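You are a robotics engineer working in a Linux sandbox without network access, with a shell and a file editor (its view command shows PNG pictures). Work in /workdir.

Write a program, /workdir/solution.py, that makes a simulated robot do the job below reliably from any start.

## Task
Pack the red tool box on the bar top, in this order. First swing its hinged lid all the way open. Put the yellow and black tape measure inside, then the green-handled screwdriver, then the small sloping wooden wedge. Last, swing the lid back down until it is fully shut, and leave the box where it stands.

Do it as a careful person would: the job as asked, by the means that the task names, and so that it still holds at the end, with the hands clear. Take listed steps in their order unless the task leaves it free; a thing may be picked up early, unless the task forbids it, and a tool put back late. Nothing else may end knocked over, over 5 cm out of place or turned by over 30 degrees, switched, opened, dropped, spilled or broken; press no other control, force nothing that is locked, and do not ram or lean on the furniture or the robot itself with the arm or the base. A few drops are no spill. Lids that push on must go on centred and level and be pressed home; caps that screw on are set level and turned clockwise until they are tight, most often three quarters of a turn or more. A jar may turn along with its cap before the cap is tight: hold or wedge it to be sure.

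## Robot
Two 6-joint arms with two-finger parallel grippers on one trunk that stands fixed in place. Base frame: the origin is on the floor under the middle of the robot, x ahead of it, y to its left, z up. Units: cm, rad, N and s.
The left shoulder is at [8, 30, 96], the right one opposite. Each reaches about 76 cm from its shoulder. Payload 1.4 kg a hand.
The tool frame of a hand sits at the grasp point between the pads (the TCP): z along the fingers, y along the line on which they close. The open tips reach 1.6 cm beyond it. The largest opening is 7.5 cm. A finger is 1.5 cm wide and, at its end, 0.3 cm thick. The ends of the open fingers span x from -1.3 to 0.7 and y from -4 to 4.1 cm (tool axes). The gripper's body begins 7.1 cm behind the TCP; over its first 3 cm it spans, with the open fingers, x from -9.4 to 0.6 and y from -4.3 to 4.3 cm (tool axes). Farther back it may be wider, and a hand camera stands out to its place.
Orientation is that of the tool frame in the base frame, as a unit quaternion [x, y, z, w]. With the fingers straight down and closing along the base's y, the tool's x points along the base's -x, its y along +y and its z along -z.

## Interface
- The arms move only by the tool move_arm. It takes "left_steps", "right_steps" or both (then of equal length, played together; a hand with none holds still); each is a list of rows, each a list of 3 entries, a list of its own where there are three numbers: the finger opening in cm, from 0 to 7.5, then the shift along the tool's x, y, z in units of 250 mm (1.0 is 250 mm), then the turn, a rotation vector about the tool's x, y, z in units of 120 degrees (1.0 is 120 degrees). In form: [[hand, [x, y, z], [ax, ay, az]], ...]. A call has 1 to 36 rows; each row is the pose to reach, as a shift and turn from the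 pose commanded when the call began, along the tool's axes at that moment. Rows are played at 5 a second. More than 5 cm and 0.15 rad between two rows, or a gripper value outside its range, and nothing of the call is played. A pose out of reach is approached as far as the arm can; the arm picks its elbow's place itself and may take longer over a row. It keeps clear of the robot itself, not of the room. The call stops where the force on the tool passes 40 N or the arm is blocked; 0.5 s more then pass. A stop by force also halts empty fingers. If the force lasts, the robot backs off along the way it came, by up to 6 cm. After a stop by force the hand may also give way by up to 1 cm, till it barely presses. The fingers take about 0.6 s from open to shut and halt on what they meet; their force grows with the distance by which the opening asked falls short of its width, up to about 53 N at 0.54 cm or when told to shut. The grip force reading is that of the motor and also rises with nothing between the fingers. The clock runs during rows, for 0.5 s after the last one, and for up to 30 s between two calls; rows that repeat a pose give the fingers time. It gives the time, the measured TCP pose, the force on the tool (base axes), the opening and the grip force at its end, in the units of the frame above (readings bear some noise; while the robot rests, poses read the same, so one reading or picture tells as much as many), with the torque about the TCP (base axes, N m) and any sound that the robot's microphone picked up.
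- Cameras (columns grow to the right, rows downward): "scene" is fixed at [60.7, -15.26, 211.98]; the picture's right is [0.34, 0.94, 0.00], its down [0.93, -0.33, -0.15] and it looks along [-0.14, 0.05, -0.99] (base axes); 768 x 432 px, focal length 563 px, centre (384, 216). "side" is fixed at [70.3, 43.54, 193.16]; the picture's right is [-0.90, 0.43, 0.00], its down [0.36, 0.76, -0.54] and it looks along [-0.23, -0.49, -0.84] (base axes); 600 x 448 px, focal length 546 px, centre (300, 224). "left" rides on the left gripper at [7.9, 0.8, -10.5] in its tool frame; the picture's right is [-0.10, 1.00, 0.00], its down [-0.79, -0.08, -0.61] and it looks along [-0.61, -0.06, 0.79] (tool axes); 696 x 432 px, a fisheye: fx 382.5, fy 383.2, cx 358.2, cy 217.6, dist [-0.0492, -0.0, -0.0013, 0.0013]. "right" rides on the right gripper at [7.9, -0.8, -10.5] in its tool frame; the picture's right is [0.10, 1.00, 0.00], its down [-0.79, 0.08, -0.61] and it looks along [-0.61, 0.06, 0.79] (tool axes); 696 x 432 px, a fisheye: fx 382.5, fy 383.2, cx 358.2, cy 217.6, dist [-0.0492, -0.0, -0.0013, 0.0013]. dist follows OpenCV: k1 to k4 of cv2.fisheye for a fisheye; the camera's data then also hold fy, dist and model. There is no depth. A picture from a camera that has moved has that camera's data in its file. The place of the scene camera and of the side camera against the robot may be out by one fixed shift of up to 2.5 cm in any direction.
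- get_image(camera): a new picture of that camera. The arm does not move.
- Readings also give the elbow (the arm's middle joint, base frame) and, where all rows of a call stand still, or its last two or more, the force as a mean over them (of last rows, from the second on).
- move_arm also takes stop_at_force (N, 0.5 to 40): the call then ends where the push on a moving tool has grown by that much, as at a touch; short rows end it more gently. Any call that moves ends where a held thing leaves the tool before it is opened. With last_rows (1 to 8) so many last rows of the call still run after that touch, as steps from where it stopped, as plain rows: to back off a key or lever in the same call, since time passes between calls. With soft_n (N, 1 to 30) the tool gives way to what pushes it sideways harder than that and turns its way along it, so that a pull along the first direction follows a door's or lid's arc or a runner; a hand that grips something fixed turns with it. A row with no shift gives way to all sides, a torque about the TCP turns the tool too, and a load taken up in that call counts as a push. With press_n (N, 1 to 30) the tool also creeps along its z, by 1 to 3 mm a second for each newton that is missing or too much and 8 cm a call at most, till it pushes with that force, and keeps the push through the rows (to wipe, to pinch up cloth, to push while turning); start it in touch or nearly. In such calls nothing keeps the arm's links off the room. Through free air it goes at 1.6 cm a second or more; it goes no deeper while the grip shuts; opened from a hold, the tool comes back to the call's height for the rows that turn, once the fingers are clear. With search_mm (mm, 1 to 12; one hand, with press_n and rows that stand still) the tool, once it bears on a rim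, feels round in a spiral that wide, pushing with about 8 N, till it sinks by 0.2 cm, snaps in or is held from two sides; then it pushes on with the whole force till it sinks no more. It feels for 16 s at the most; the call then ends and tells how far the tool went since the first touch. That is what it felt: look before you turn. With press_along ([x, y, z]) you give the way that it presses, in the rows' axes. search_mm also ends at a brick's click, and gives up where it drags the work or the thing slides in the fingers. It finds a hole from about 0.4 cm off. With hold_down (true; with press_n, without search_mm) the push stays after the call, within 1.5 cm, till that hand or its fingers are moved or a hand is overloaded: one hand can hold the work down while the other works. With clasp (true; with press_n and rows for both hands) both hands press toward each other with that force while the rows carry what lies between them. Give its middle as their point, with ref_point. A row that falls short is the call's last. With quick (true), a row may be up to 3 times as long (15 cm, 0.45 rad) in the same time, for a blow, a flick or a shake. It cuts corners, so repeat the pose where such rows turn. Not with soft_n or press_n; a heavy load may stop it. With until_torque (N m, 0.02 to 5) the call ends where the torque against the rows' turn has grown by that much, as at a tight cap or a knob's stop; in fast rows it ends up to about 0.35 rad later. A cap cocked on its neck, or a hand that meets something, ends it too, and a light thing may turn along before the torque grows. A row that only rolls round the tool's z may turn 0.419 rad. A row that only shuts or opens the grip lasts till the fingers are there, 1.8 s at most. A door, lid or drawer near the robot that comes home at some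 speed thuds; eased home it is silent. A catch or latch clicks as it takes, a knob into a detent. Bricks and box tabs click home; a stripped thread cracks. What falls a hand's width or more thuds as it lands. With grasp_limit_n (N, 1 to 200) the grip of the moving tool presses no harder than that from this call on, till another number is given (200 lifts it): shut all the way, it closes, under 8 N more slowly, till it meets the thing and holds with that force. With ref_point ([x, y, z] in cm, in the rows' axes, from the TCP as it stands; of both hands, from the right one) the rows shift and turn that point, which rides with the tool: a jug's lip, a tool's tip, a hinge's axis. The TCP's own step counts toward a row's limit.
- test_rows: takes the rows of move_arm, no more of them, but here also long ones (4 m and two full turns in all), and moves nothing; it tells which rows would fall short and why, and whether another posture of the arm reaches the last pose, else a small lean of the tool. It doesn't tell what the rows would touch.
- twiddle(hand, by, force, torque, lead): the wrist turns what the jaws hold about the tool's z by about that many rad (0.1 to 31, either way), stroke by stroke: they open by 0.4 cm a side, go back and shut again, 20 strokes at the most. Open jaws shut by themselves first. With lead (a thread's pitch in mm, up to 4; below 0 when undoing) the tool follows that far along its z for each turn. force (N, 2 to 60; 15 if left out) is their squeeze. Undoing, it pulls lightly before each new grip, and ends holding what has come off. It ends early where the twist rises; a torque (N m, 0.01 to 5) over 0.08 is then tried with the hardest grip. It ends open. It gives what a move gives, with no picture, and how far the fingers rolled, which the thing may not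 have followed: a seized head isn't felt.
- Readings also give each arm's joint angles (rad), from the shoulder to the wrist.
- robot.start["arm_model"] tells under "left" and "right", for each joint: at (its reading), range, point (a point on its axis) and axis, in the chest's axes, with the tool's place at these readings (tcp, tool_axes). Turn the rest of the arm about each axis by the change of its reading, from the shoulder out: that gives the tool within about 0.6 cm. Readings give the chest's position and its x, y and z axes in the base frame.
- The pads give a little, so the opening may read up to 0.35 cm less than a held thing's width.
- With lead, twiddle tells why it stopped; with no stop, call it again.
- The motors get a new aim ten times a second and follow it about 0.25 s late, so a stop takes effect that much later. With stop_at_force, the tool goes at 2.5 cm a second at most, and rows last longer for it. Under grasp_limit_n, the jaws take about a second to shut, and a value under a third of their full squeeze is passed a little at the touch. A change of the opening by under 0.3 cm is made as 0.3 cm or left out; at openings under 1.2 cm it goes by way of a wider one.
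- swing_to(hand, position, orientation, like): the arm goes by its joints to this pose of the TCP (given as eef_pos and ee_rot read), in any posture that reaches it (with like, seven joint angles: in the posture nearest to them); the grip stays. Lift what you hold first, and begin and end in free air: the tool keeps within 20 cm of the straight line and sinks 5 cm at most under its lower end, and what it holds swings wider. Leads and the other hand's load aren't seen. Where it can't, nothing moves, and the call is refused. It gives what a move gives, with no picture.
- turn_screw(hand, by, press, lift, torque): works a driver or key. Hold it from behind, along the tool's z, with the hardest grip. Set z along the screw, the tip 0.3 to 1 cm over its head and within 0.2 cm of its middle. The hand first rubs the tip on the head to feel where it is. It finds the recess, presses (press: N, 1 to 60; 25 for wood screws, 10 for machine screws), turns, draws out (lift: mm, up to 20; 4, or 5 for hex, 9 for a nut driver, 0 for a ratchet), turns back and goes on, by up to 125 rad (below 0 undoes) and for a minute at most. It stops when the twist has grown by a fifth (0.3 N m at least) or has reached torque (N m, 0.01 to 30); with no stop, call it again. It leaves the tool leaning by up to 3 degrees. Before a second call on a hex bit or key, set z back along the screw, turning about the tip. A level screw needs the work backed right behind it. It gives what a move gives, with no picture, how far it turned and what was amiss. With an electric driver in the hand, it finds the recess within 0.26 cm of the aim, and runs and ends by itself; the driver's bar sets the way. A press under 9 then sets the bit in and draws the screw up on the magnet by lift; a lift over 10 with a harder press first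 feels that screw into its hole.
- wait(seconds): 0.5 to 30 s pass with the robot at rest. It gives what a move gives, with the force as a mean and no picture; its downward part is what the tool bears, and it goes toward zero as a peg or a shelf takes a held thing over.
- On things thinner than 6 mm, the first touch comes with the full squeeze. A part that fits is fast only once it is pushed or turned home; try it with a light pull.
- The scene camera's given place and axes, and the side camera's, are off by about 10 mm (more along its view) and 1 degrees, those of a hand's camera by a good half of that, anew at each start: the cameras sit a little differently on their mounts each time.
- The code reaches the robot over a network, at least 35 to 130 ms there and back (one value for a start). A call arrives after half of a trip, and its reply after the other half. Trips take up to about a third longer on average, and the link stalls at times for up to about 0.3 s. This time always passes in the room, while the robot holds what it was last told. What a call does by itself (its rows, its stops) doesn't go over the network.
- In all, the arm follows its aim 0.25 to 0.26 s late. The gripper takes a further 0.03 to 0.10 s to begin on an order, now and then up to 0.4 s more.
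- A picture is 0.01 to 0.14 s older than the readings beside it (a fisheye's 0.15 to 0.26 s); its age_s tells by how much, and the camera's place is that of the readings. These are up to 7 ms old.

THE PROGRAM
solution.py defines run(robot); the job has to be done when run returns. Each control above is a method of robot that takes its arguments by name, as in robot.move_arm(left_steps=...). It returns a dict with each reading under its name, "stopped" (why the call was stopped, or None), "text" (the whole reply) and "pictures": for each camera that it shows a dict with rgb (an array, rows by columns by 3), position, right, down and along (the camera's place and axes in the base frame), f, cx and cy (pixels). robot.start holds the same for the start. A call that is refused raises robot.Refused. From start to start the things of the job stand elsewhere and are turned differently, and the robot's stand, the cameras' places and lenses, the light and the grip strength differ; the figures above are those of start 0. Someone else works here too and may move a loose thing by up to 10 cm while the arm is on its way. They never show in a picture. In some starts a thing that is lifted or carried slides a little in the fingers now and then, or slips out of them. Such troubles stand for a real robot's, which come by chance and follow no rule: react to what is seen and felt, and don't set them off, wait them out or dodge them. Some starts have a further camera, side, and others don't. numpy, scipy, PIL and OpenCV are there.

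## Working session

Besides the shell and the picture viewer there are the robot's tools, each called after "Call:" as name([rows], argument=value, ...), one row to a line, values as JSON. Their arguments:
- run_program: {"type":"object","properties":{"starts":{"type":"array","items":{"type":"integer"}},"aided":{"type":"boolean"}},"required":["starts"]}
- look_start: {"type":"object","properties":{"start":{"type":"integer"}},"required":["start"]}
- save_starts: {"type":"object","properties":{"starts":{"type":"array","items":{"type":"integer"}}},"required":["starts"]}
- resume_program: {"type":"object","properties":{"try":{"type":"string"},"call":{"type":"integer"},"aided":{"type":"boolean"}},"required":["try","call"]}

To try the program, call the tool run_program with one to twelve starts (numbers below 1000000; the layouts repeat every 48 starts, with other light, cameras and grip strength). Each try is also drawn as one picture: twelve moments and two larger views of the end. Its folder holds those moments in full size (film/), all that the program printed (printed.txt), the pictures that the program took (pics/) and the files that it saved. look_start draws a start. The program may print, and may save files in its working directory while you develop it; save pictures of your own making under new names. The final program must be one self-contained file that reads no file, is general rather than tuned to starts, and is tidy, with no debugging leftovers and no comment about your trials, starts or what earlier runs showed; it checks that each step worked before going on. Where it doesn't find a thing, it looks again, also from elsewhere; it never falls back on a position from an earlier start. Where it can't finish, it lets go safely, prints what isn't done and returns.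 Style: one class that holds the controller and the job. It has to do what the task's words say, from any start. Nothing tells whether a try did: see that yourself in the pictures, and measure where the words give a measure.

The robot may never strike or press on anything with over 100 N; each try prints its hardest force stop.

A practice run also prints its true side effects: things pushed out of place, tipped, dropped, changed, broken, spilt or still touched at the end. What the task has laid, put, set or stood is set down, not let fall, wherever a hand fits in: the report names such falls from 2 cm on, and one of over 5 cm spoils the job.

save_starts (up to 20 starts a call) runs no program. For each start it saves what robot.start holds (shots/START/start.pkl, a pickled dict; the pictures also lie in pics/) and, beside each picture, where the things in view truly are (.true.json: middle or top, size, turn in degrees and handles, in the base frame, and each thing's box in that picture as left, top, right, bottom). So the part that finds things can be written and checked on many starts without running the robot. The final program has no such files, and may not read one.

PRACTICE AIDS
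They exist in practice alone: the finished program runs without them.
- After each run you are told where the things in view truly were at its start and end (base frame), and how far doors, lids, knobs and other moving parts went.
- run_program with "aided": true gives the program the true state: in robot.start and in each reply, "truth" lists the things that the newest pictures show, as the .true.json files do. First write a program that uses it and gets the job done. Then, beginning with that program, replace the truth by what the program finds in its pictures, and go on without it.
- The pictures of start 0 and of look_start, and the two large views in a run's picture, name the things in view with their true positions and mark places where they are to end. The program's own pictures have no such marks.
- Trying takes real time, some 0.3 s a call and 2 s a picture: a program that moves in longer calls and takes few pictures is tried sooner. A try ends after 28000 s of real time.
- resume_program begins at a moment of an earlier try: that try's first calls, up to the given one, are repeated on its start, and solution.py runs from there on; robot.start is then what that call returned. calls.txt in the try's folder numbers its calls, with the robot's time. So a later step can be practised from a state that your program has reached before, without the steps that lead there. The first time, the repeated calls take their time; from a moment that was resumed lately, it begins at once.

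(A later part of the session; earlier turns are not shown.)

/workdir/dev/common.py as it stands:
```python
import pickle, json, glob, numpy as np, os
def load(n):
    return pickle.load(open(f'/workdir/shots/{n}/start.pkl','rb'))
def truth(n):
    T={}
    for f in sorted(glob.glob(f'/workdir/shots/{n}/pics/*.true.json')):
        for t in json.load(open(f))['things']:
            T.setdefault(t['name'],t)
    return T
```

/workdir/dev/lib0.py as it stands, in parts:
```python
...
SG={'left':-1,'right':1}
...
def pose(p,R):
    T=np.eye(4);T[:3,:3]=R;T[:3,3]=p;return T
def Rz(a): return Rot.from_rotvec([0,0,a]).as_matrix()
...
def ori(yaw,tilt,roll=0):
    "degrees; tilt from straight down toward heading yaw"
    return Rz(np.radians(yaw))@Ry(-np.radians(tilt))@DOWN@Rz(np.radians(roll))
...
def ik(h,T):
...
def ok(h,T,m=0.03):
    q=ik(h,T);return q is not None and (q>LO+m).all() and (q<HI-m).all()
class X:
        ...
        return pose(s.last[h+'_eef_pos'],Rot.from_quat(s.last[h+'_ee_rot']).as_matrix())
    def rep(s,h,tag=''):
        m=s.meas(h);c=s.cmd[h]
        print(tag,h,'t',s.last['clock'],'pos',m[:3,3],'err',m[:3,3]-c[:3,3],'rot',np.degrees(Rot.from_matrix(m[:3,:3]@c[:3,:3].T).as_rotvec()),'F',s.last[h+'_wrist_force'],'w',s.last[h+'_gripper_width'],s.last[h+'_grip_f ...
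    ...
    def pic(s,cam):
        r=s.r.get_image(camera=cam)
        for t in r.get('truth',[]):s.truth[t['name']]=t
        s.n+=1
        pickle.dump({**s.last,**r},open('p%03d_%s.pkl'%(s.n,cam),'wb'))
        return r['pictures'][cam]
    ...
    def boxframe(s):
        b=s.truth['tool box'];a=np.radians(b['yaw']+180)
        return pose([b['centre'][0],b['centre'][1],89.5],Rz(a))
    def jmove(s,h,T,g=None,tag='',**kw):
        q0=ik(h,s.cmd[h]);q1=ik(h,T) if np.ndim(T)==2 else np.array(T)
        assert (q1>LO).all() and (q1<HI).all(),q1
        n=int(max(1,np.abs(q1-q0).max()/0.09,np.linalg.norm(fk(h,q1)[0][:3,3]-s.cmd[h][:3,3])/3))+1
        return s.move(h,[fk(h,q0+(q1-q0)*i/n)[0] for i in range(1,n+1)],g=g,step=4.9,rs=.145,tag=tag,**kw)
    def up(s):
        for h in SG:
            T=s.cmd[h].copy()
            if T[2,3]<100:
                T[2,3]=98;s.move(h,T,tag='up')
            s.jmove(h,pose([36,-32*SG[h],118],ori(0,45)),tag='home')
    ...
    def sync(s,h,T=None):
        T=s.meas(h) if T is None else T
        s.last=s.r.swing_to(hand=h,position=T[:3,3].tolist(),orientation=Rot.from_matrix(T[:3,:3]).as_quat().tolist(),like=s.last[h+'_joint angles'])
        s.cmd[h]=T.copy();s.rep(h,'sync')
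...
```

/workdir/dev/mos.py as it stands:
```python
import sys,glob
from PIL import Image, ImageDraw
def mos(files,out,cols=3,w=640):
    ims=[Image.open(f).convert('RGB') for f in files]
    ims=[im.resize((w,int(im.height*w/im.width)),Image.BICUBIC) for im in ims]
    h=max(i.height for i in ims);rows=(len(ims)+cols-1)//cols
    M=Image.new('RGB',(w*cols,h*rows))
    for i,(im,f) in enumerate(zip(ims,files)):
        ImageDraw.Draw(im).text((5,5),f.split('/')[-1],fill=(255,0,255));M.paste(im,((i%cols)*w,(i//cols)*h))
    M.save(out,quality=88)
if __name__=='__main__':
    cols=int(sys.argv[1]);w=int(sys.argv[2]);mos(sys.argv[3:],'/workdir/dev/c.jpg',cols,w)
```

Call:
run_program(starts=[1], aided=true)

```text
start 1: the program crashed; ended at 50 s after 53 calls; force stops 0; side effects: none; picture: runs/008_start1/film.png
truly, at the start (base frame, cm): tool box lid middle [62.9, 1.9, 106.2], turned to -0.0 degrees (shut 0.0, open 105.0); tape measure middle [58.8, 28.7, 91.7], turned -101.0 degrees; tool box middle [63.0, 1.8, 95.6], turned -150.0 degrees; cross head screwdriver middle [55.5, -27.8, 90.8], turned -24.0 degrees; pine wedge middle [48.4, 18.0, 92.0], turned 30.0 degrees; cooler door lock middle [40.1, -22.0, 85.1], turned to 0.0 degrees (shut 90.0, open 0.0); tape hook middle [54.5, 25.1, 91.7], slid to -0.0 (shut 0.0, open 60.0); tape measure lock middle [59.1, 23.9, 91.7], slid to 0.0 (shut 0.0, open 1.3); mixer bottle middle [58.0, -17.0, 70.4], turned -50.0 degrees; dishwasher start button middle [40.0, 68.0, 81.9], slid to -0.0 (shut 0.0, open 0.2); drink can middle [62.9, -25.3, 65.4], turned -90.0 degrees; cooler can door middle [42.2, -21.4, 49.4], turned to 0.0 degrees (shut 0.0, open 100.0)
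truly, at the end (base frame, cm): tool box lid middle [71.7, -13.4, 111.2], turned to 105.0 degrees (shut 0.0, open 105.0); tape measure middle [58.8, 28.7, 91.7], turned -101.0 degrees; tool box middle [63.0, 1.7, 95.6], turned -150.0 degrees; cross head screwdriver middle [55.5, -27.8, 90.8], turned -24.0 degrees; pine wedge middle [48.4, 18.0, 92.0], turned 30.0 degrees; tape hook middle [54.5, 25.1, 91.7], slid to -0.0 (shut 0.0, open 60.0); tape measure lock middle [59.1, 23.9, 91.7], slid to 0.0 (shut 0.0, open 1.3)
truly, parts that move: tool box lid turns from 0 (shut) to 105 (open) degrees: -0 at the start, -0 to 105 on the way, 105 at the end; cooler door lock turns from 90 (shut) to 0 (open) degrees: 0 at the start, 0 to 0 on the way, 0 at the end; tape hook slides from 0 (shut) to 600 (open) mm: -0 at the start, -0 to -0 on the way, -0 at the end; tape measure lock slides from 0 (shut) to 13 (open) mm: 0 at the start, 0 to 0 on the way, 0 at the end; dishwasher start button slides from 0 (shut) to 2 (open) mm: -0 at the start, -0 to -0 on the way, -0 at the end; cooler can door turns from 0 (shut) to 100 (open) degrees: 0 at the start, 0 to 0 on the way, 0 at the end; cooler top wine rack slides from 0 (shut) to 300 (open) mm: 0 at the start, 0 to 0 on the way, 0 at the end
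85] qerr*100 [-0.14  2.11  0.94  1.83 -1.92  0.37] cmd-meas [-0.63  0.6  -1.22 -0.62 -1.04  0.8 ] []
   LID 66.6 box [63.1, 1.8, 95.6] -150.0
arc80 right t 44.3 pos [ 53.26 -17.76 119.07] err [-0.02 -0.42 -0.25] rot [-0.3   0.13 -1.05] F [-0.8, -0.3, -0.9] w 7.5 0.1 stop None q [ 0.15 -0.08  1.87 -0.24  1.22 -0.17]
     des err [ 0.09 -0.59  0.76] qerr*100 [ 0.84  0.78  0.21  1.29 -0.94 -0.15] cmd-meas [ 0.26  0.74 -1.29  0.12 -1.4   0.54] []
   LID 88.1 box [63.1, 1.8, 95.6] -150.0
arc95 right t 45.7 pos [ 55.59 -21.53 117.87] err [ 0.24 -0.89 -0.1 ] rot [-0.53 -0.43 -2.66] F [-1.4, 0.3, -0.4] w 7.5 0.0 stop None q [ 0.01  0.02  1.81 -0.27  1.09  0.08]
     des err [ 0.31 -0.71  0.36] qerr*100 [ 0.61  0.11  0.07  1.2  -2.87  0.53] cmd-meas [ 0.61  0.61 -1.28  0.93 -3.99  1.11] []
   LID 103.9 box [63.1, 1.8, 95.6] -150.0
arc105 right t 47.1 pos [ 56.16 -22.45 116.41] err [-0.25 -0.02 -0.18] rot [-0.38  0.21 -0.37] F [-3.1, 2.0, -0.5] w 7.5 0.1 stop None q [-0.06  0.08  1.79 -0.29  0.96  0.26]
     des err [-0.43  0.65  0.03] qerr*100 [-0.63  0.61  0.   -1.13  2.39 -0.22] cmd-meas [-0.2   1.19 -1.3  -0.56 -0.74  0.73] []
   LID 105.0 box [63.1, 1.8, 95.6] -150.0
free right t 48.1 pos [ 56.48 -23.33 116.3 ] err [-0.35  0.19  0.05] rot [-0.06  0.2   0.46] F [-5.6, 1.4, -2.1] w 7.5 0.0 stop None q [-0.07  0.09  1.79 -0.3   0.96  0.26]
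     des err [-0.35  0.19  0.05] qerr*100 [-0.31  1.07 -0.64 -1.05  0.61  0.38] cmd-meas [-0.31  1.07 -0.64 -1.05  0.61  0.38] []
   LID 105.0 box [63.1, 1.8, 95.6] -150.0
out right t 49.3 pos [ 49.47 -28.07 116.46] err [ 0.43 -0.05  0.21] rot [-0.27 -0.38 -0.13] F [4.6, -0.6, 2.6] w 7.5 0.0 stop None q [-0.24 -0.15  2.02 -0.3   0.81  0.26]
     des err [ 0.43 -0.05  0.21] qerr*100 [-0.26 -1.5   1.61  0.18 -0.44  0.48] cmd-meas [-0.26 -1.5   1.61  0.18 -0.44  0.48] []
   LID 105.0 box [63.0, 1.7, 95.6] -150.0
Traceback (most recent call last):
  File "solution.py", line 148, in run
    x.jmove('left',pose([45,8,120],ori(-30,45)),tag='look');x.pic('left');x.pic('side');x.pic('right')
    ~~~~~~~^^^^^^^^^^^^^^^^^^^^^^^^^^^^^^^^^^^^^^^^^^^^^^^^
  File "solution.py", line 92, in jmove
    assert (q1>LO).all() and (q1<HI).all(),q1
            ^^^^^
TypeError: '<' not supported between instances of 'float' and 'NoneType'
```

```bash
cd /workdir/runs/008_start1; grep -v "^[a-z_]*\(_joint angles\)\?:" printed.txt | sed 's/ w 7.5.*stop None//' | cut -c1-170 | sed -n '5,48p'; python3 /workdir/dev/mos.py 3 640 $(ls pics/*right.png pics/*left.png pics/*side.png| sort | tail -n +4 | sed -n '1,5p;7p;9p;12,13p')
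```

```text
sync left t 7.4 pos [ 36.04  31.99 117.57] err [ 0.04 -0.01 -0.43] rot [-0.04  0.84  0.11] F [1.8, -1.6, 2.1] q [-0.09 -0.19  1.32  1.25  1.51 -0.07]
sync right t 8.2 pos [ 35.89 -31.97 117.69] err [-0.11  0.03 -0.31] rot [-0.11  0.95 -0.04] F [-2.9, 0.2, -6.6] q [-0.09 -0.19  1.31  1.25  1.51 -0.07]
chest position: [-0.0, -0.0, 96.0]
chest axes: [[1.0, 0.0, 0.0], [0.0, 1.0, 0.0], [0.0, 0.0, 1.0]]
rpre right t 13.5 pos [ 36.51  -8.06 107.67] err [ 0.06  0.15 -0.11] rot [0.1  0.43 0.05] F [1.0, -0.8, 3.0] q [ 0.89 -0.36  2.67 -0.73  1.94 -1.39]
pre left t 18.9 pos [ 54.16  17.1  106.05] err [0.   0.24 0.55] rot [-0.08 -0.16  0.59] F [0.3, -0.1, 3.4] q [ 0.06  0.2   2.24 -0.82  0.68 -1.61]
near left t 19.9 pos [ 55.51  13.92 105.78] err [-0.4   0.09  0.28] rot [-0.11 -0.32 -0.11] F [-5.9, 1.8, -0.1] q [ 0.14  0.27  2.17 -0.83  0.74 -1.61]
touch left t 21.7 pos [ 56.62  12.37 105.78] err [-0.29  0.27  0.28] rot [ 0.04 -0.28 -0.11] F [-10.7, 3.1, -0.6] q [ 0.17  0.31  2.11 -0.81  0.78 -1.61]
lift left t 24.6 pos [ 57.3   12.01 111.14] err [ 0.29  0.09 -4.16] rot [1.33 6.16 0.48] F [1.2, -0.1, -5.9] q [ 0.18  0.21  1.9  -0.38  0.8  -1.61]
   LID 11.7 box [63.1, 1.8, 95.6] -150.0
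r1 right t 25.8 pos [ 39.71  -6.43 107.71] err [-0.27 -0.1  -0.32] rot [-0.65  0.21 -0.07] F [-5.8, -3.4, -0.3] q [ 0.84 -0.2   2.56 -0.78  1.89 -1.37]
     des err [-0.27 -0.1  -0.32] qerr*100 [-0.51  0.58 -1.14 -0.47 -0.89  0.54] cmd-meas [-0.51  0.58 -1.14 -0.47 -0.89  0.54] []
r2 right t 27.4 pos [ 45.22  -3.32 108.25] err [-0.22 -0.11 -0.1 ] rot [-0.6   0.04 -0.01] F [-5.5, -3.5, -0.4] q [ 0.77  0.03  2.34 -0.8   1.81 -1.37]
     des err [0.04 0.01 0.22] qerr*100 [ 0.25  0.24  0.34 -0.2   0.57  0.04] cmd-meas [-0.26  0.83 -0.8  -0.67 -0.32  0.58] []
   LID 11.9 box [63.1, 1.8, 95.6] -150.0
r3 right t 28.7 pos [ 45.47  -3.51 109.54] err [ 0.02  0.29 -2.31] rot [-2.62  2.59  0.02] F [-3.0, 0.1, -3.7] q [ 0.76  0.01  2.32 -0.8   1.81 -1.32]
     des err [ 0.02  0.29 -0.05] qerr*100 [-0.59 -2.45 -1.45  7.57 -0.77  0.38] cmd-meas [-0.59 -2.45 -1.45 -2.43 -0.77  0.38] []
   LID 12.5 box [63.1, 1.8, 95.6] -150.0
ldown left t 30.7 pos [ 56.84  12.13 110.01] err [-0.02 -0.05  0.71] rot [-0.01 -0.38  0.3 ] F [-0.7, 0.6, 3.1] q [ 0.18  0.23  2.02 -0.64  0.8  -1.61]
   LID 11.7 box [63.1, 1.8, 95.6] -150.0
lback left t 31.9 pos [ 53.96  17.74 108.92] err [ 0.3   0.01 -0.38] rot [-0.01  1.23  0.25] F [4.2, -0.8, 0.5] q [ 0.04  0.12  2.18 -0.65  0.65 -1.61]
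   LID 11.7 box [63.1, 1.8, 95.6] -150.0
home left t 37.0 pos [ 36.19  31.86 117.7 ] err [ 0.19 -0.14 -0.3 ] rot [-0.04  0.59 -0.51] F [0.4, -0.6, -2.9] q [-0.09 -0.18  1.31  1.25  1.5  -0.07]
arc20 right t 38.3 pos [ 45.75  -3.88 109.8 ] err [-0.11  0.57 -3.38] rot [-3.97  4.06  0.92] F [0.1, 1.9, -3.1] q [ 0.73 -0.02  2.29 -0.7   1.77 -1.23]
     des err [-0.09  0.59 -1.1 ] qerr*100 [-0.77 -2.79 -2.39  5.36  0.85  0.53] cmd-meas [-0.77 -2.79 -2.39 -4.64  0.85  0.53] []
   LID 14.4 box [63.1, 1.8, 95.6] -150.0
arc35 right t 39.8 pos [ 47.22  -6.89 114.74] err [-0.01  0.42 -2.56] rot [-2.85  3.17  0.87] F [0.3, 1.7, -3.6] q [ 0.62 -0.13  2.16 -0.49  1.67 -0.96]
     des err [-0.01  0.    0.59] qerr*100 [ 0.02  0.33 -0.44  2.78  0.34  0.31] cmd-meas [-0.52 -1.62 -2.11 -3.46  0.93  0.68] []
   LID 34.4 box [63.1, 1.8, 95.6] -150.0
arc50 right t 41.3 pos [ 49.   -10.01 117.19] err [ 0.02  0.38 -2.16] rot [-1.65  2.68  0.76] F [-0.9, 1.9, -3.8] q [ 0.48 -0.15  2.05 -0.35  1.53 -0.7 ]
     des err [-0.01 -0.05  0.62] qerr*100 [ 0.05  0.3  -0.26  2.64  0.07 -0.21] cmd-meas [-0.47 -1.43 -2.23 -1.66  0.9   0.37] []
   LID 49.5 box [63.1, 1.8, 95.6] -150.0
arc65 right t 42.7 pos [ 50.75 -13.8  119.84] err [-0.21  0.07 -0.49] rot [-0.55  0.47 -0.24] F [-5.5, 0.7, -4.9] q [ 0.32 -0.15  1.94 -0.27  1.39 -0.44]
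     des err [-0.28 -0.33  1.85] qerr*100 [-0.14  2.11  0.94  1.83 -1.92  0.37] cmd-meas [-0.63  0.6  -1.22 -0.62 -1.04  0.8 ] []
   LID 66.6 box [63.1, 1.8, 95.6] -150.0
arc80 right t 44.3 pos [ 53.26 -17.76 119.07] err [-0.02 -0.42 -0.25] rot [-0.3   0.13 -1.05] F [-0.8, -0.3, -0.9] q [ 0.15 -0.08  1.87 -0.24  1.22 -0.17]
     des err [ 0.09 -0.59  0.76] qerr*100 [ 0.84  0.78  0.21  1.29 -0.94 -0.15] cmd-meas [ 0.26  0.74 -1.29  0.12 -1.4   0.54] []
   LID 88.1 box [63.1, 1.8, 95.6] -150.0
arc95 right t 45.7 pos [ 55.59 -21.53 117.87] err [ 0.24 -0.89 -0.1 ] rot [-0.53 -0.43 -2.66] F [-1.4, 0.3, -0.4] q [ 0.01  0.02  1.81 -0.27  1.09  0.08]
     des err [ 0.31 -0.71  0.36] qerr*100 [ 0.61  0.11  0.07  1.2  -2.87  0.53] cmd-meas [ 0.61  0.61 -1.28  0.93 -3.99  1.11] []
   LID 103.9 box [63.1, 1.8, 95.6] -150.0
arc105 right t 47.1 pos [ 56.16 -22.45 116.41] err [-0.25 -0.02 -0.18] rot [-0.38  0.21 -0.37] F [-3.1, 2.0, -0.5] q [-0.06  0.08  1.79 -0.29  0.96  0.26]
     des err [-0.43  0.65  0.03] qerr*100 [-0.63  0.61  0.   -1.13  2.39 -0.22] cmd-meas [-0.2   1.19 -1.3  -0.56 -0.74  0.73] []
   LID 105.0 box [63.1, 1.8, 95.6] -150.0
```

View /workdir/dev/c.jpg

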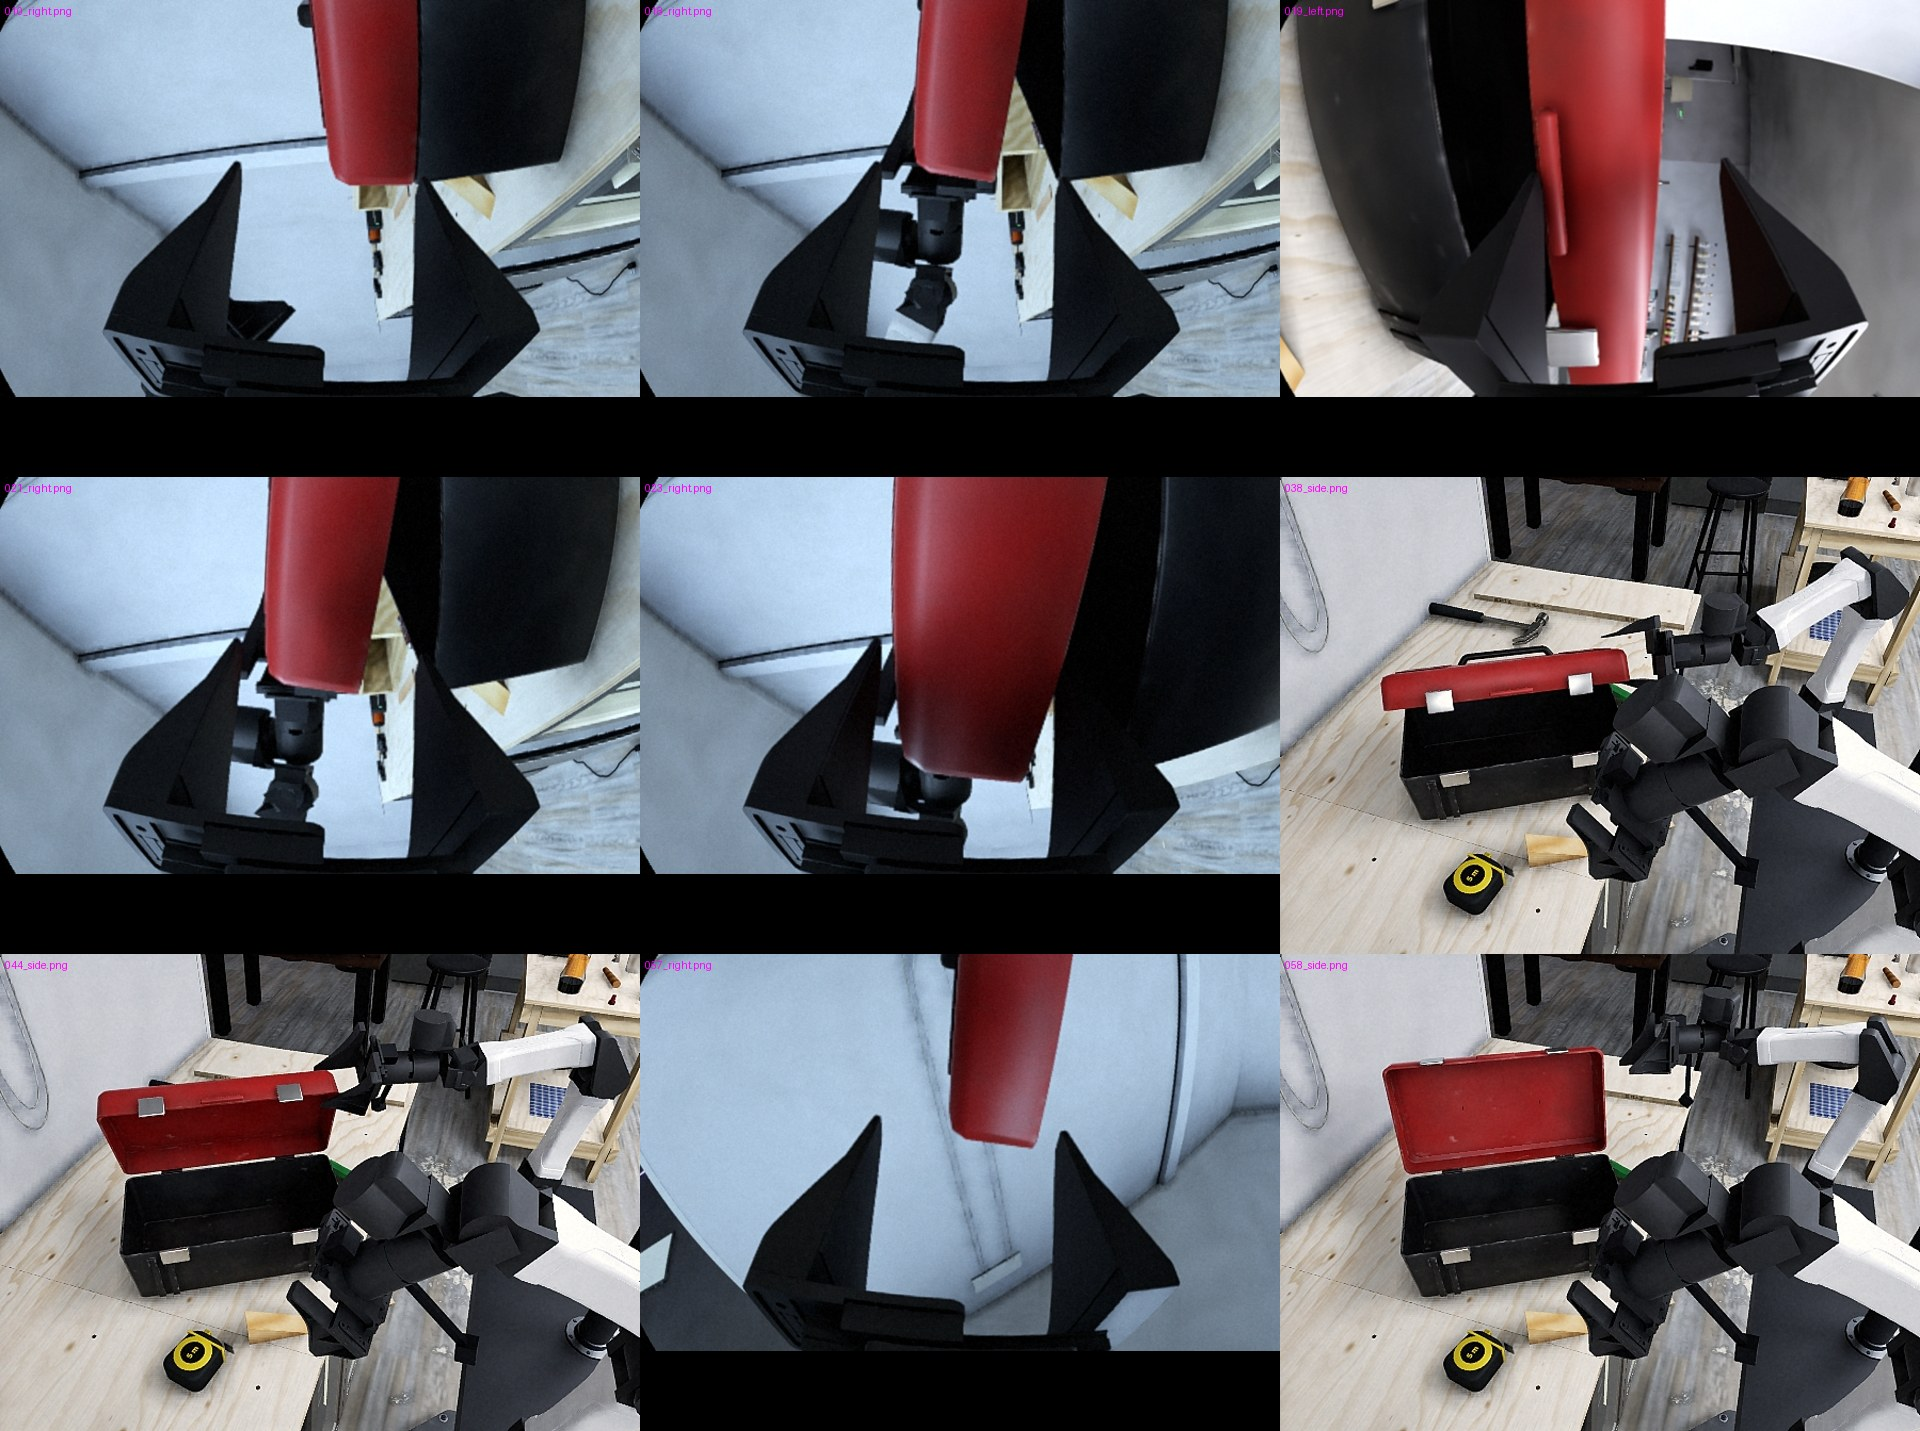

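```bash
cd /workdir/dev; cat >> lib0.py <<'E'
    def find(s,h,p,roll=0,t0=0):
        yaw=np.degrees(np.arctan2(p[1]+30*SG[h],p[0]-6))
        for t in range(t0,100,3):
            T=pose(p,ori(yaw,t,roll))
            if ok(h,T,.12):return T
        return None
E
cat > e4.py <<'E'
def run(robot):
    x=X(robot);B=x.boxframe();x.up()
    for h in SG: x.sync(h,pose([36,-32*SG[h],118],ori(0,45)))
    x.pic('left');x.pic('right');x.pic('scene');x.pic('side')
    tr=dict(x.truth)
    sd=tr['cross head screwdriver'];a=np.radians(sd['yaw'])
    tg=[('left',np.array(tr['tape measure']['centre'])),('left',np.array(tr['pine wedge']['centre'])),('right',np.array(sd['centre'])-5.5*np.array([np.cos(a),np.sin(a),0]))]
    for h,p in tg:
        for dz,roll in ((24,0),(14,0),(8,0),(14,-40*SG[h])):
            T=x.find(h,p+[0,0,dz],roll)
            if T is None: continue
            if dz==24: x.jmove(h,T)
            else: x.jmove(h,T)
            x.pic(h)
        x.jmove(h,pose([36,-32*SG[h],118],ori(0,45)))
    # hands look at each other
    x.jmove('left',pose([42,10,125],ori(-25,85)))
    x.jmove('right',pose([34,-16,122],ori(80,60)))
    x.pic('right');x.pic('scene');x.pic('side')
    x.jmove('left',pose([42,10,125],ori(-25,85,90)))
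    x.pic('right');x.pic('scene');x.pic('side')
    x.jmove('left',pose([42,10,125],ori(-25,85,-90)))
    x.pic('right');x.pic('scene');x.pic('side')
E
python3 - <<'E'
from lib0 import *
for r in (0,90,-90):print(ik('left',pose([42,10,125],ori(-25,85,r))))
print(ik('right',pose([34,-16,122],ori(80,60))))
E
sed -i "s/def rep(s,h,tag=''):/def rep(s,h,tag=''):\n        open('qlog.txt','a').write(json.dumps([h,tag,ik(h,s.cmd[h]).tolist(),s.q(h).tolist(),s.last['stopped']])+chr(10))\n        if not tag:return/" lib0.py; cat lib0.py e4.py > ../solution.py
```

```text
[ 0.55 -0.28  1.68  0.26  1.69  0.01]
[ 0.73 -0.32  1.89  0.09  1.86 -1.54]
[ 0.38 -0.36  1.91  0.1   1.51  1.57]
[ 0.08  0.16  0.8   1.77  0.58 -1.1 ]
```

Call:
run_program(starts=[5,10], aided=true)

```text
start 5: the program crashed; ended at 42 s after 38 calls; force stops 0; side effects: none; picture: runs/009_start5/film.png
truly, at the start (base frame, cm): tool box lid middle [62.9, -0.1, 106.2], turned to -0.0 degrees (shut 0.0, open 105.0); tape measure middle [53.3, 43.0, 91.7], turned -18.0 degrees; tool box middle [63.0, -0.2, 95.6], turned -150.0 degrees; cross head screwdriver middle [55.3, -39.8, 90.8], turned -24.0 degrees; pine wedge middle [48.4, 16.1, 92.0], turned 30.0 degrees; cooler door lock middle [40.1, -22.0, 85.1], turned to 0.0 degrees (shut 90.0, open 0.0); tape hook middle [56.4, 38.3, 91.7], slid to -0.0 (shut 0.0, open 60.0); tape measure lock middle [58.1, 42.7, 91.7], slid to 0.0 (shut 0.0, open 1.3); mixer bottle middle [58.0, -17.0, 70.4], turned -50.0 degrees; drink can middle [62.9, -25.3, 65.4], turned -90.0 degrees; dishwasher start button middle [40.0, 68.0, 81.9], slid to -0.0 (shut 0.0, open 0.2); cooler can door middle [42.2, -21.4, 49.4], turned to 0.0 degrees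 (shut 0.0, open 100.0)
truly, at the end (base frame, cm): tool box lid middle [62.9, -0.1, 106.2], turned to -0.0 degrees (shut 0.0, open 105.0); tape measure middle [53.3, 43.0, 91.7], turned -18.0 degrees; tool box middle [63.0, -0.2, 95.6], turned -150.0 degrees; cross head screwdriver middle [55.3, -39.8, 90.8], turned -24.0 degrees; pine wedge middle [48.4, 16.1, 92.0], turned 30.0 degrees; cooler door lock middle [40.1, -22.0, 85.1], turned to 0.0 degrees (shut 90.0, open 0.0)
truly, parts that move: tool box lid turns from 0 (shut) to 105 (open) degrees: -0 at the start, -0 to -0 on the way, -0 at the end; cooler door lock turns from 90 (shut) to 0 (open) degrees: 0 at the start, 0 to 0 on the way, 0 at the end; tape hook slides from 0 (shut) to 600 (open) mm: -0 at the start, -0 to -0 on the way, -0 at the end; tape measure lock slides from 0 (shut) to 13 (open) mm: 0 at the start, 0 to 0 on the way, 0 at the end; dishwasher start button slides from 0 (shut) to 2 (open) mm: -0 at the start, -0 to -0 on the way, -0 at the end; cooler can door turns from 0 (shut) to 100 (open) degrees: 0 at the start, 0 to 0 on the way, 0 at the end; cooler top wine rack slides from 0 (shut) to 300 (open) mm: 0 at the start, 0 to 0 on the way, 0 at the end
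up left t 1.4 pos [30.52 29.72 97.44] err [-0.1  -0.05 -0.56] rot [ 0.    0.8  -0.12] F [0.3, -0.2, -1.0] w 7.49 0.0 stop None q [ 0.01  0.07  1.77  1.31  1.56 -0.01]
home left t 3.4 pos [ 36.17  32.23 117.7 ] err [ 0.17  0.23 -0.3 ] rot [-0.13  0.8   0.32] F [-1.9, -2.1, -5.3] w 7.49 0.0 stop None q [-0.1  -0.18  1.3   1.25  1.5  -0.07]
up right t 4.8 pos [ 30.62 -29.75  97.58] err [-0.09  0.08 -0.42] rot [0.11 0.8  0.  ] F [0.1, 0.4, -2.4] w 7.49 0.1 stop None q [ 0.01  0.07  1.77  1.31  1.57 -0.  ]
home right t 6.8 pos [ 35.95 -31.79 117.46] err [-0.05  0.21 -0.54] rot [ 0.41  1.31 -0.08] F [-1.7, 1.3, -5.3] w 7.49 0.1 stop None q [-0.09 -0.19  1.31  1.25  1.51 -0.06]
sync left t 7.6 pos [ 36.13  32.1  117.76] err [ 0.13  0.1  -0.24] rot [-0.09  0.69  0.21] F [1.3, 1.2, 0.4] w 7.49 0.0 stop None q [-0.1  -0.18  1.3   1.25  1.5  -0.07]
sync right t 8.4 pos [ 35.94 -31.85 117.49] err [-0.06  0.15 -0.51] rot [ 0.3   1.31 -0.12] F [-0.8, 1.6, -2.2] w 7.49 0.0 stop None q [-0.09 -0.19  1.31  1.25  1.51 -0.06]
Traceback (most recent call last):
  File "solution.py", line 141, in run
    x.jmove('right',pose([34,-16,122],ori(80,60)))
    ~~~~~~~^^^^^^^^^^^^^^^^^^^^^^^^^^^^^^^^^^^^^^^
  File "solution.py", line 94, in jmove
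    assert (q1>LO).all() and (q1<HI).all(),q1
           ^^^^^^^^^^^^^^^^^^^^^^^^^^^^^^^
AssertionError: [ 0.08  0.16  0.8   1.77  0.58 -1.1 ]

start 10: the program crashed; ended at 0 s after 1 calls; force stops 0; side effects: none; picture: runs/009_start10/film.png
truly, at the start (base frame, cm): tool box lid middle [57.9, 10.9, 106.2], turned to -0.0 degrees (shut 0.0, open 105.0); tape measure middle [46.6, 51.2, 91.7], turned 144.0 degrees; tool box middle [58.0, 10.8, 95.6], turned -150.0 degrees; cross head screwdriver middle [48.9, -25.7, 90.8], turned 146.0 degrees; pine wedge middle [43.4, 27.1, 92.0], turned 30.0 degrees; cooler door lock middle [35.1, -32.0, 85.1], turned to 0.0 degrees (shut 90.0, open 0.0); tape measure lock middle [42.1, 53.0, 91.7], slid to 0.0 (shut 0.0, open 1.3); dishwasher start button middle [35.0, 58.0, 81.9], slid to -0.0 (shut 0.0, open 0.2); mixer bottle middle [53.0, -27.0, 70.4], turned -50.0 degrees; tape hook middle [45.2, 56.6, 91.7], slid to -0.0 (shut 0.0, open 60.0); drink can middle [57.9, -35.3, 65.4], turned -90.0 degrees; cancel button middle [35.0, 67.5, 81.5], slid to -0.0 (shut 0.0, open 0.2); cooler can door middle [37.2, -31.4, 49.4], turned to 0.0 degrees (shut 0.0, open 100.0); beer bottle middle [56.1, 7.2, 64.9], turned -90.0 degrees; rinse program button middle [35.0, 72.4, 81.5], slid to -0.0 (shut 0.0, open 0.2)
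truly, at the end (base frame, cm): tool box lid middle [57.9, 10.9, 106.2], turned to -0.0 degrees (shut 0.0, open 105.0); tape measure middle [46.6, 51.2, 91.7], turned 144.0 degrees; tool box middle [58.0, 10.8, 95.6], turned -150.0 degrees; cross head screwdriver middle [48.9, -25.7, 90.8], turned 146.0 degrees; pine wedge middle [43.4, 27.1, 92.0], turned 30.0 degrees; cooler door lock middle [35.1, -32.0, 85.1], turned to 0.0 degrees (shut 90.0, open 0.0); tape measure lock middle [42.1, 53.0, 91.7], slid to 0.0 (shut 0.0, open 1.3); dishwasher start button middle [35.0, 58.0, 81.9], slid to -0.0 (shut 0.0, open 0.2); mixer bottle middle [53.0, -27.0, 70.4], turned -50.0 degrees; tape hook middle [45.2, 56.6, 91.7], slid to -0.0 (shut 0.0, open 60.0); drink can middle [57.9, -35.3, 65.4], turned -90.0 degrees; cancel button middle [35.0, 67.5, 81.5], slid to -0.0 (shut 0.0, open 0.2); cooler can door middle [37.2, -31.4, 49.4], turned to 0.0 degrees (shut 0.0, open 100.0); beer bottle middle [56.1, 7.2, 64.9], turned -90.0 degrees; rinse program button middle [35.0, 72.4, 81.5], slid to -0.0 (shut 0.0, open 0.2)
truly, parts that move: tool box lid turns from 0 (shut) to 105 (open) degrees: -0 at the start, -0 to -0 on the way, -0 at the end; cooler door lock turns from 90 (shut) to 0 (open) degrees: 0 at the start, 0 to 0 on the way, 0 at the end; tape measure lock slides from 0 (shut) to 13 (open) mm: 0 at the start, 0 to 0 on the way, 0 at the end; dishwasher start button slides from 0 (shut) to 2 (open) mm: -0 at the start, -0 to -0 on the way, -0 at the end; tape hook slides from 0 (shut) to 600 (open) mm: -0 at the start, -0 to -0 on the way, -0 at the end; cancel button slides from 0 (shut) to 2 (open) mm: -0 at the start, -0 to -0 on the way, -0 at the end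; cooler can door turns from 0 (shut) to 100 (open) degrees: 0 at the start, 0 to 0 on the way, 0 at the end; rinse program button slides from 0 (shut) to 2 (open) mm: -0 at the start, -0 to -0 on the way, -0 at the end
Traceback (most recent call last):
  File "solution.py", line 125, in run
    x=X(robot);B=x.boxframe();x.up()
                              ~~~~^^
  File "solution.py", line 101, in up
    T[2,3]=98;s.move(h,T,tag='up')
              ~~~~~~^^^^^^^^^^^^^^
  File "solution.py", line 76, in move
    s.last=s.r.move_arm(**{h+'_steps':rows},**kw)
           ~~~~~~~~~~~~^^^^^^^^^^^^^^^^^^^^^^^^^^
Refused: 7.51 is not a number from 0 to 7.5
```

```bash
cd /workdir/runs/009_start5; ls p*.pkl | tr '\n' ' '; python3 /workdir/dev/mos.py 3 640 $(ls pics/*right.png pics/*left.png | sort | tail -n +3 | sed -n '1,2p;4,6p;8,9p;12,13p')
```

```text
p001_left.pkl p002_right.pkl p003_scene.pkl p004_side.pkl p005_left.pkl p006_left.pkl p007_left.pkl p008_left.pkl p009_left.pkl p010_left.pkl p011_left.pkl p012_left.pkl p013_right.pkl p014_right.pkl p015_right.pkl p016_right.pkl 
```

View /workdir/dev/c.jpg

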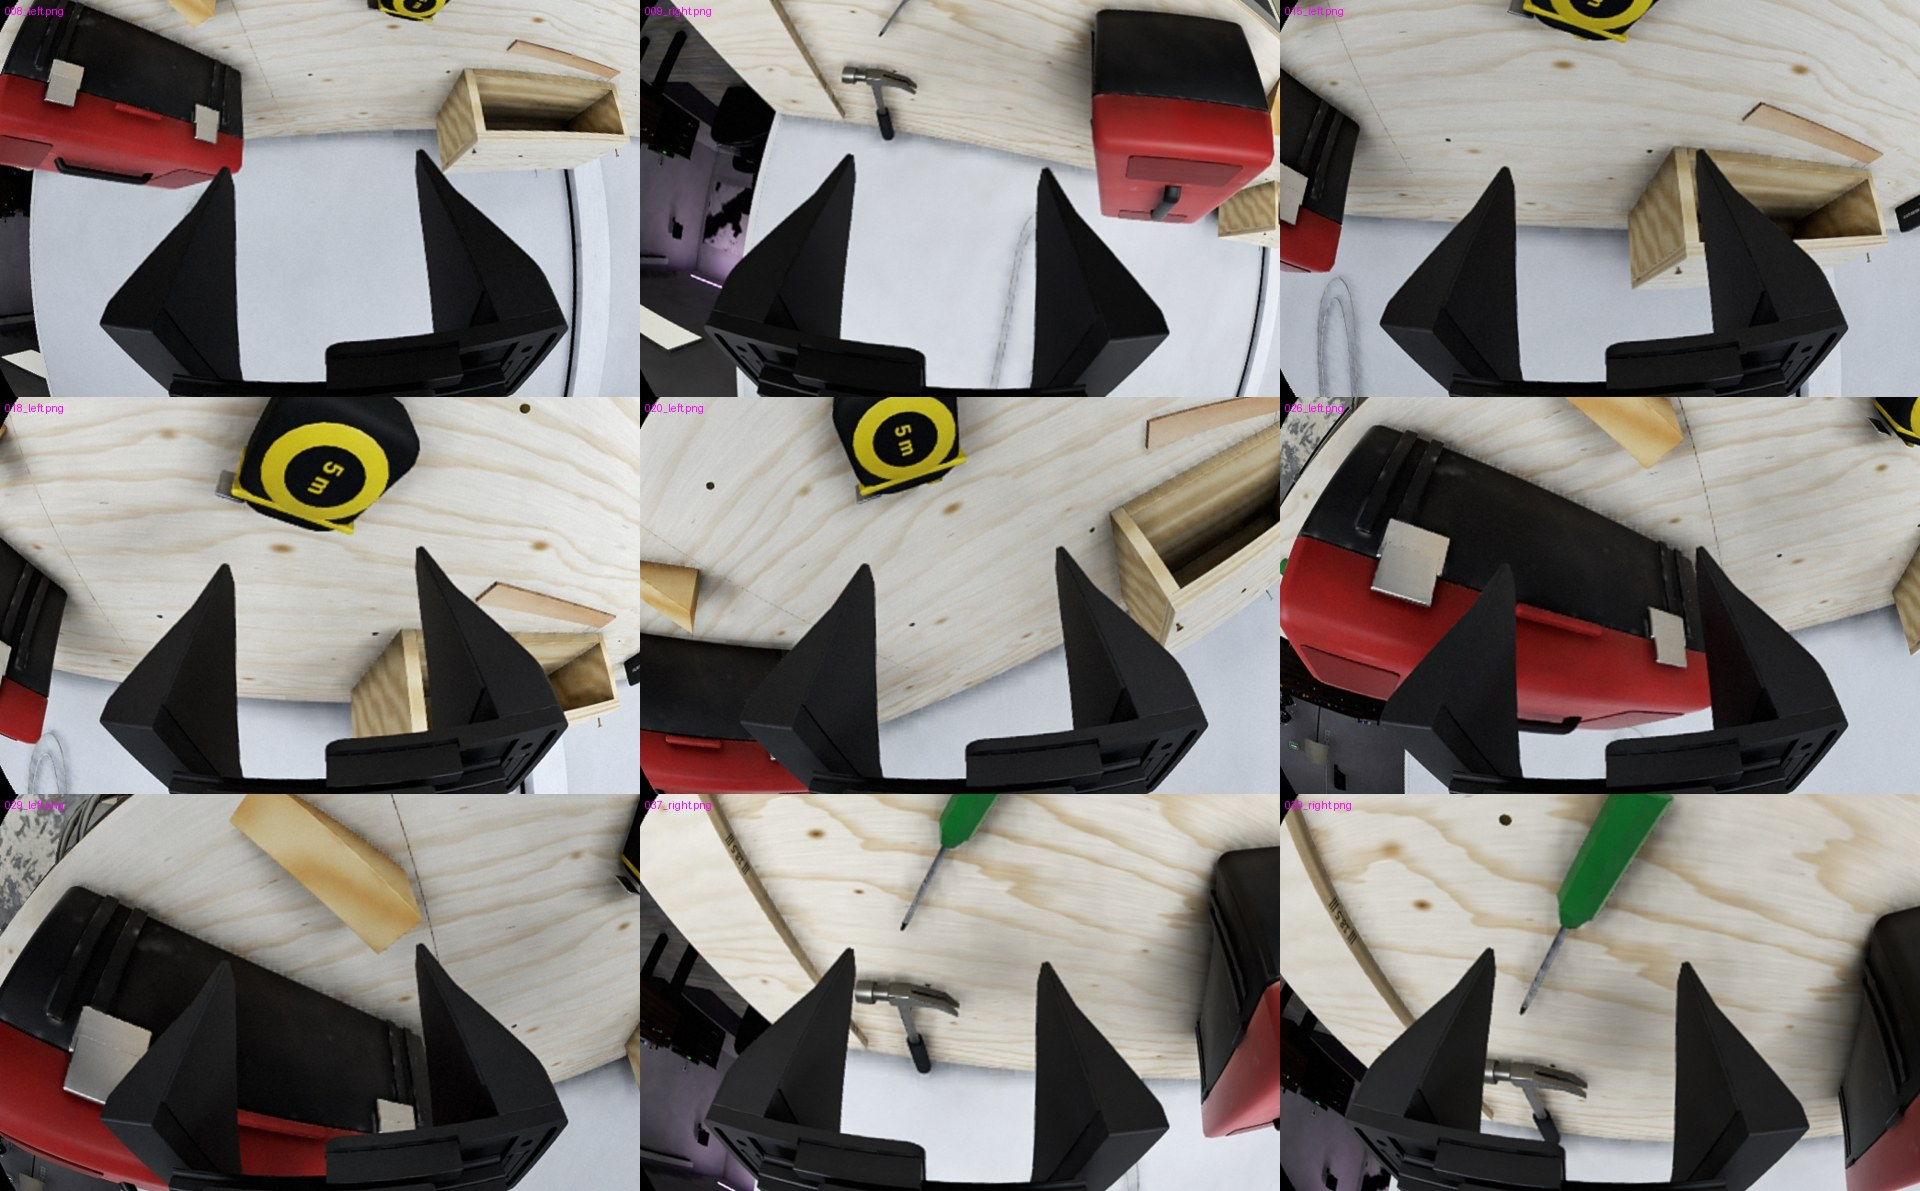

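```bash
cd /workdir/dev; cat > vis0.py <<'E'
import numpy as np, cv2, pickle, glob, json
from scipy.spatial import ConvexHull
from scipy.optimize import least_squares
from lib0 import *
from common import *
def campose(p): 
    R=np.array([p['right'],p['down'],p['along']],float).T
    U,_,V=np.linalg.svd(R);return pose(p['position'],U@V)
def rays(p,uv):
    uv=np.asarray(uv,float).reshape(-1,2)
    x=(uv[:,0]+.5-p['cx'])/p['f'];y=(uv[:,1]+.5-p['cy'])/p.get('fy',p['f'])
    if p.get('model')=='fisheye':
        r=np.maximum(np.hypot(x,y),1e-9);t=r.copy();k=p['dist']
        for _ in range(8): t=r/(1+k[0]*t**2+k[1]*t**4+k[2]*t**6+k[3]*t**8)
        return np.c_[x/r*np.sin(t),y/r*np.sin(t),np.cos(t)]
    d=np.c_[x,y,np.ones(len(x))];return d/np.linalg.norm(d,axis=1)[:,None]
def proj(p,X):
    X=np.asarray(X,float).reshape(-1,3)
    if p.get('model')=='fisheye':
        r=np.maximum(np.hypot(X[:,0],X[:,1]),1e-9);t=np.minimum(np.arctan2(r,X[:,2]),1.7);k=p['dist']
        s=t*(1+k[0]*t**2+k[1]*t**4+k[2]*t**6+k[3]*t**8)/r
    else: s=1/np.maximum(X[:,2],1e-3)
    return np.c_[X[:,0]*s*p['f']+p['cx']-.5,X[:,1]*s*p.get('fy',p['f'])+p['cy']-.5]
def app(T,X): return np.asarray(X,float)@T[:3,:3].T+T[:3,3]
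def toolpose(r,h): return pose(r[h+'_eef_pos'],Rot.from_quat(r[h+'_ee_rot']).as_matrix())
def vec2T(v): return pose(v[:3],Rot.from_rotvec(v[3:6]).as_matrix())
def T2vec(T): return np.r_[T[:3,3],Rot.from_matrix(T[:3,:3]).as_rotvec()]
E
python3 - <<'E'
from vis0 import *
from PIL import Image
for h in SG:
    A=[]
    for n in range(48):
        s=load(n);p=s['pictures'][h];M=np.linalg.inv(toolpose(s,h))@campose(p)
        A.append(np.r_[M[:3,3],M[:3,2],M[:3,0],p['f'],p['cx'],p['cy'],p['dist'][0],p['rgb'].shape[:2]])
    A=np.array(A);print(h,A.mean(0),'\n',A.std(0))
    for n in range(4):print(A[n])
# rectified tape
ims=[]
for f,cam,n in (('/workdir/shots/0/start.pkl','left',0),('/workdir/runs/009_start5/p007_left.pkl','left',5),('/workdir/shots/0/start.pkl','scene',0),('/workdir/shots/8/start.pkl','left',8),('/workdir/shots/4/start.pkl','left',4),('/workdir/shots/12/start.pkl','left',12)):
    r=pickle.load(open(f,'rb'));p=r['pictures'][cam];t=truth(n)['tape measure']
    O=pose([*t['centre'][:2],93.9],Rz(np.radians(t['yaw'])))
    g=np.arange(-320,320)/45;U,V=np.meshgrid(g,-g)
    uv=proj(p,app(np.linalg.inv(campose(p))@O,np.c_[U.ravel(),V.ravel(),0*U.ravel()])).reshape(640,640,2).astype('f4')
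    im=cv2.remap(p['rgb'],uv[...,0],uv[...,1],cv2.INTER_CUBIC)
    for k in range(-7,8):
        im[320+45*k,::4]=(255,0,255);im[::4,320+45*k]=(255,0,255)
    ims.append(im)
Image.fromarray(np.hstack(ims[:3])).save('c.jpg',quality=90)
E
```

```text
left [  7.91   0.78 -10.5   -0.61  -0.06   0.79  -0.1    1.    -0.   382.5  358.2  217.6   -0.05 432.   696.  ] 
 [0.05 0.04 0.07 0.   0.   0.   0.   0.   0.   0.   0.   0.   0.   0.   0.  ]
[  7.91   0.73 -10.51  -0.61  -0.06   0.79  -0.1    1.     0.   382.5  358.2  217.6   -0.05 432.   696.  ]
[  7.87   0.79 -10.5   -0.61  -0.06   0.79  -0.1    1.    -0.   382.5  358.2  217.6   -0.05 432.   696.  ]
[  7.97   0.75 -10.5   -0.61  -0.06   0.79  -0.1    1.    -0.   382.5  358.2  217.6   -0.05 432.   696.  ]
[  7.96   0.74 -10.5   -0.61  -0.06   0.79  -0.1    1.     0.   382.5  358.2  217.6   -0.05 432.   696.  ]
right [  7.91  -0.78 -10.48  -0.61   0.06   0.79   0.1    1.     0.   382.5  358.2  217.6   -0.05 432.   696.  ] 
 [0.06 0.05 0.06 0.   0.   0.   0.   0.   0.   0.   0.   0.   0.   0.   0.  ]
[  8.    -0.83 -10.49  -0.61   0.06   0.79   0.1    1.     0.   382.5  358.2  217.6   -0.05 432.   696.  ]
[  7.88  -0.88 -10.48  -0.61   0.06   0.79   0.1    1.    -0.   382.5  358.2  217.6   -0.05 432.   696.  ]
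[  7.9   -0.69 -10.49  -0.61   0.06   0.79   0.1    1.     0.   382.5  358.2  217.6   -0.05 432.   696.  ]
[  7.96  -0.75 -10.5   -0.61   0.06   0.79   0.1    1.     0.   382.5  358.2  217.6   -0.05 432.   696.  ]
```

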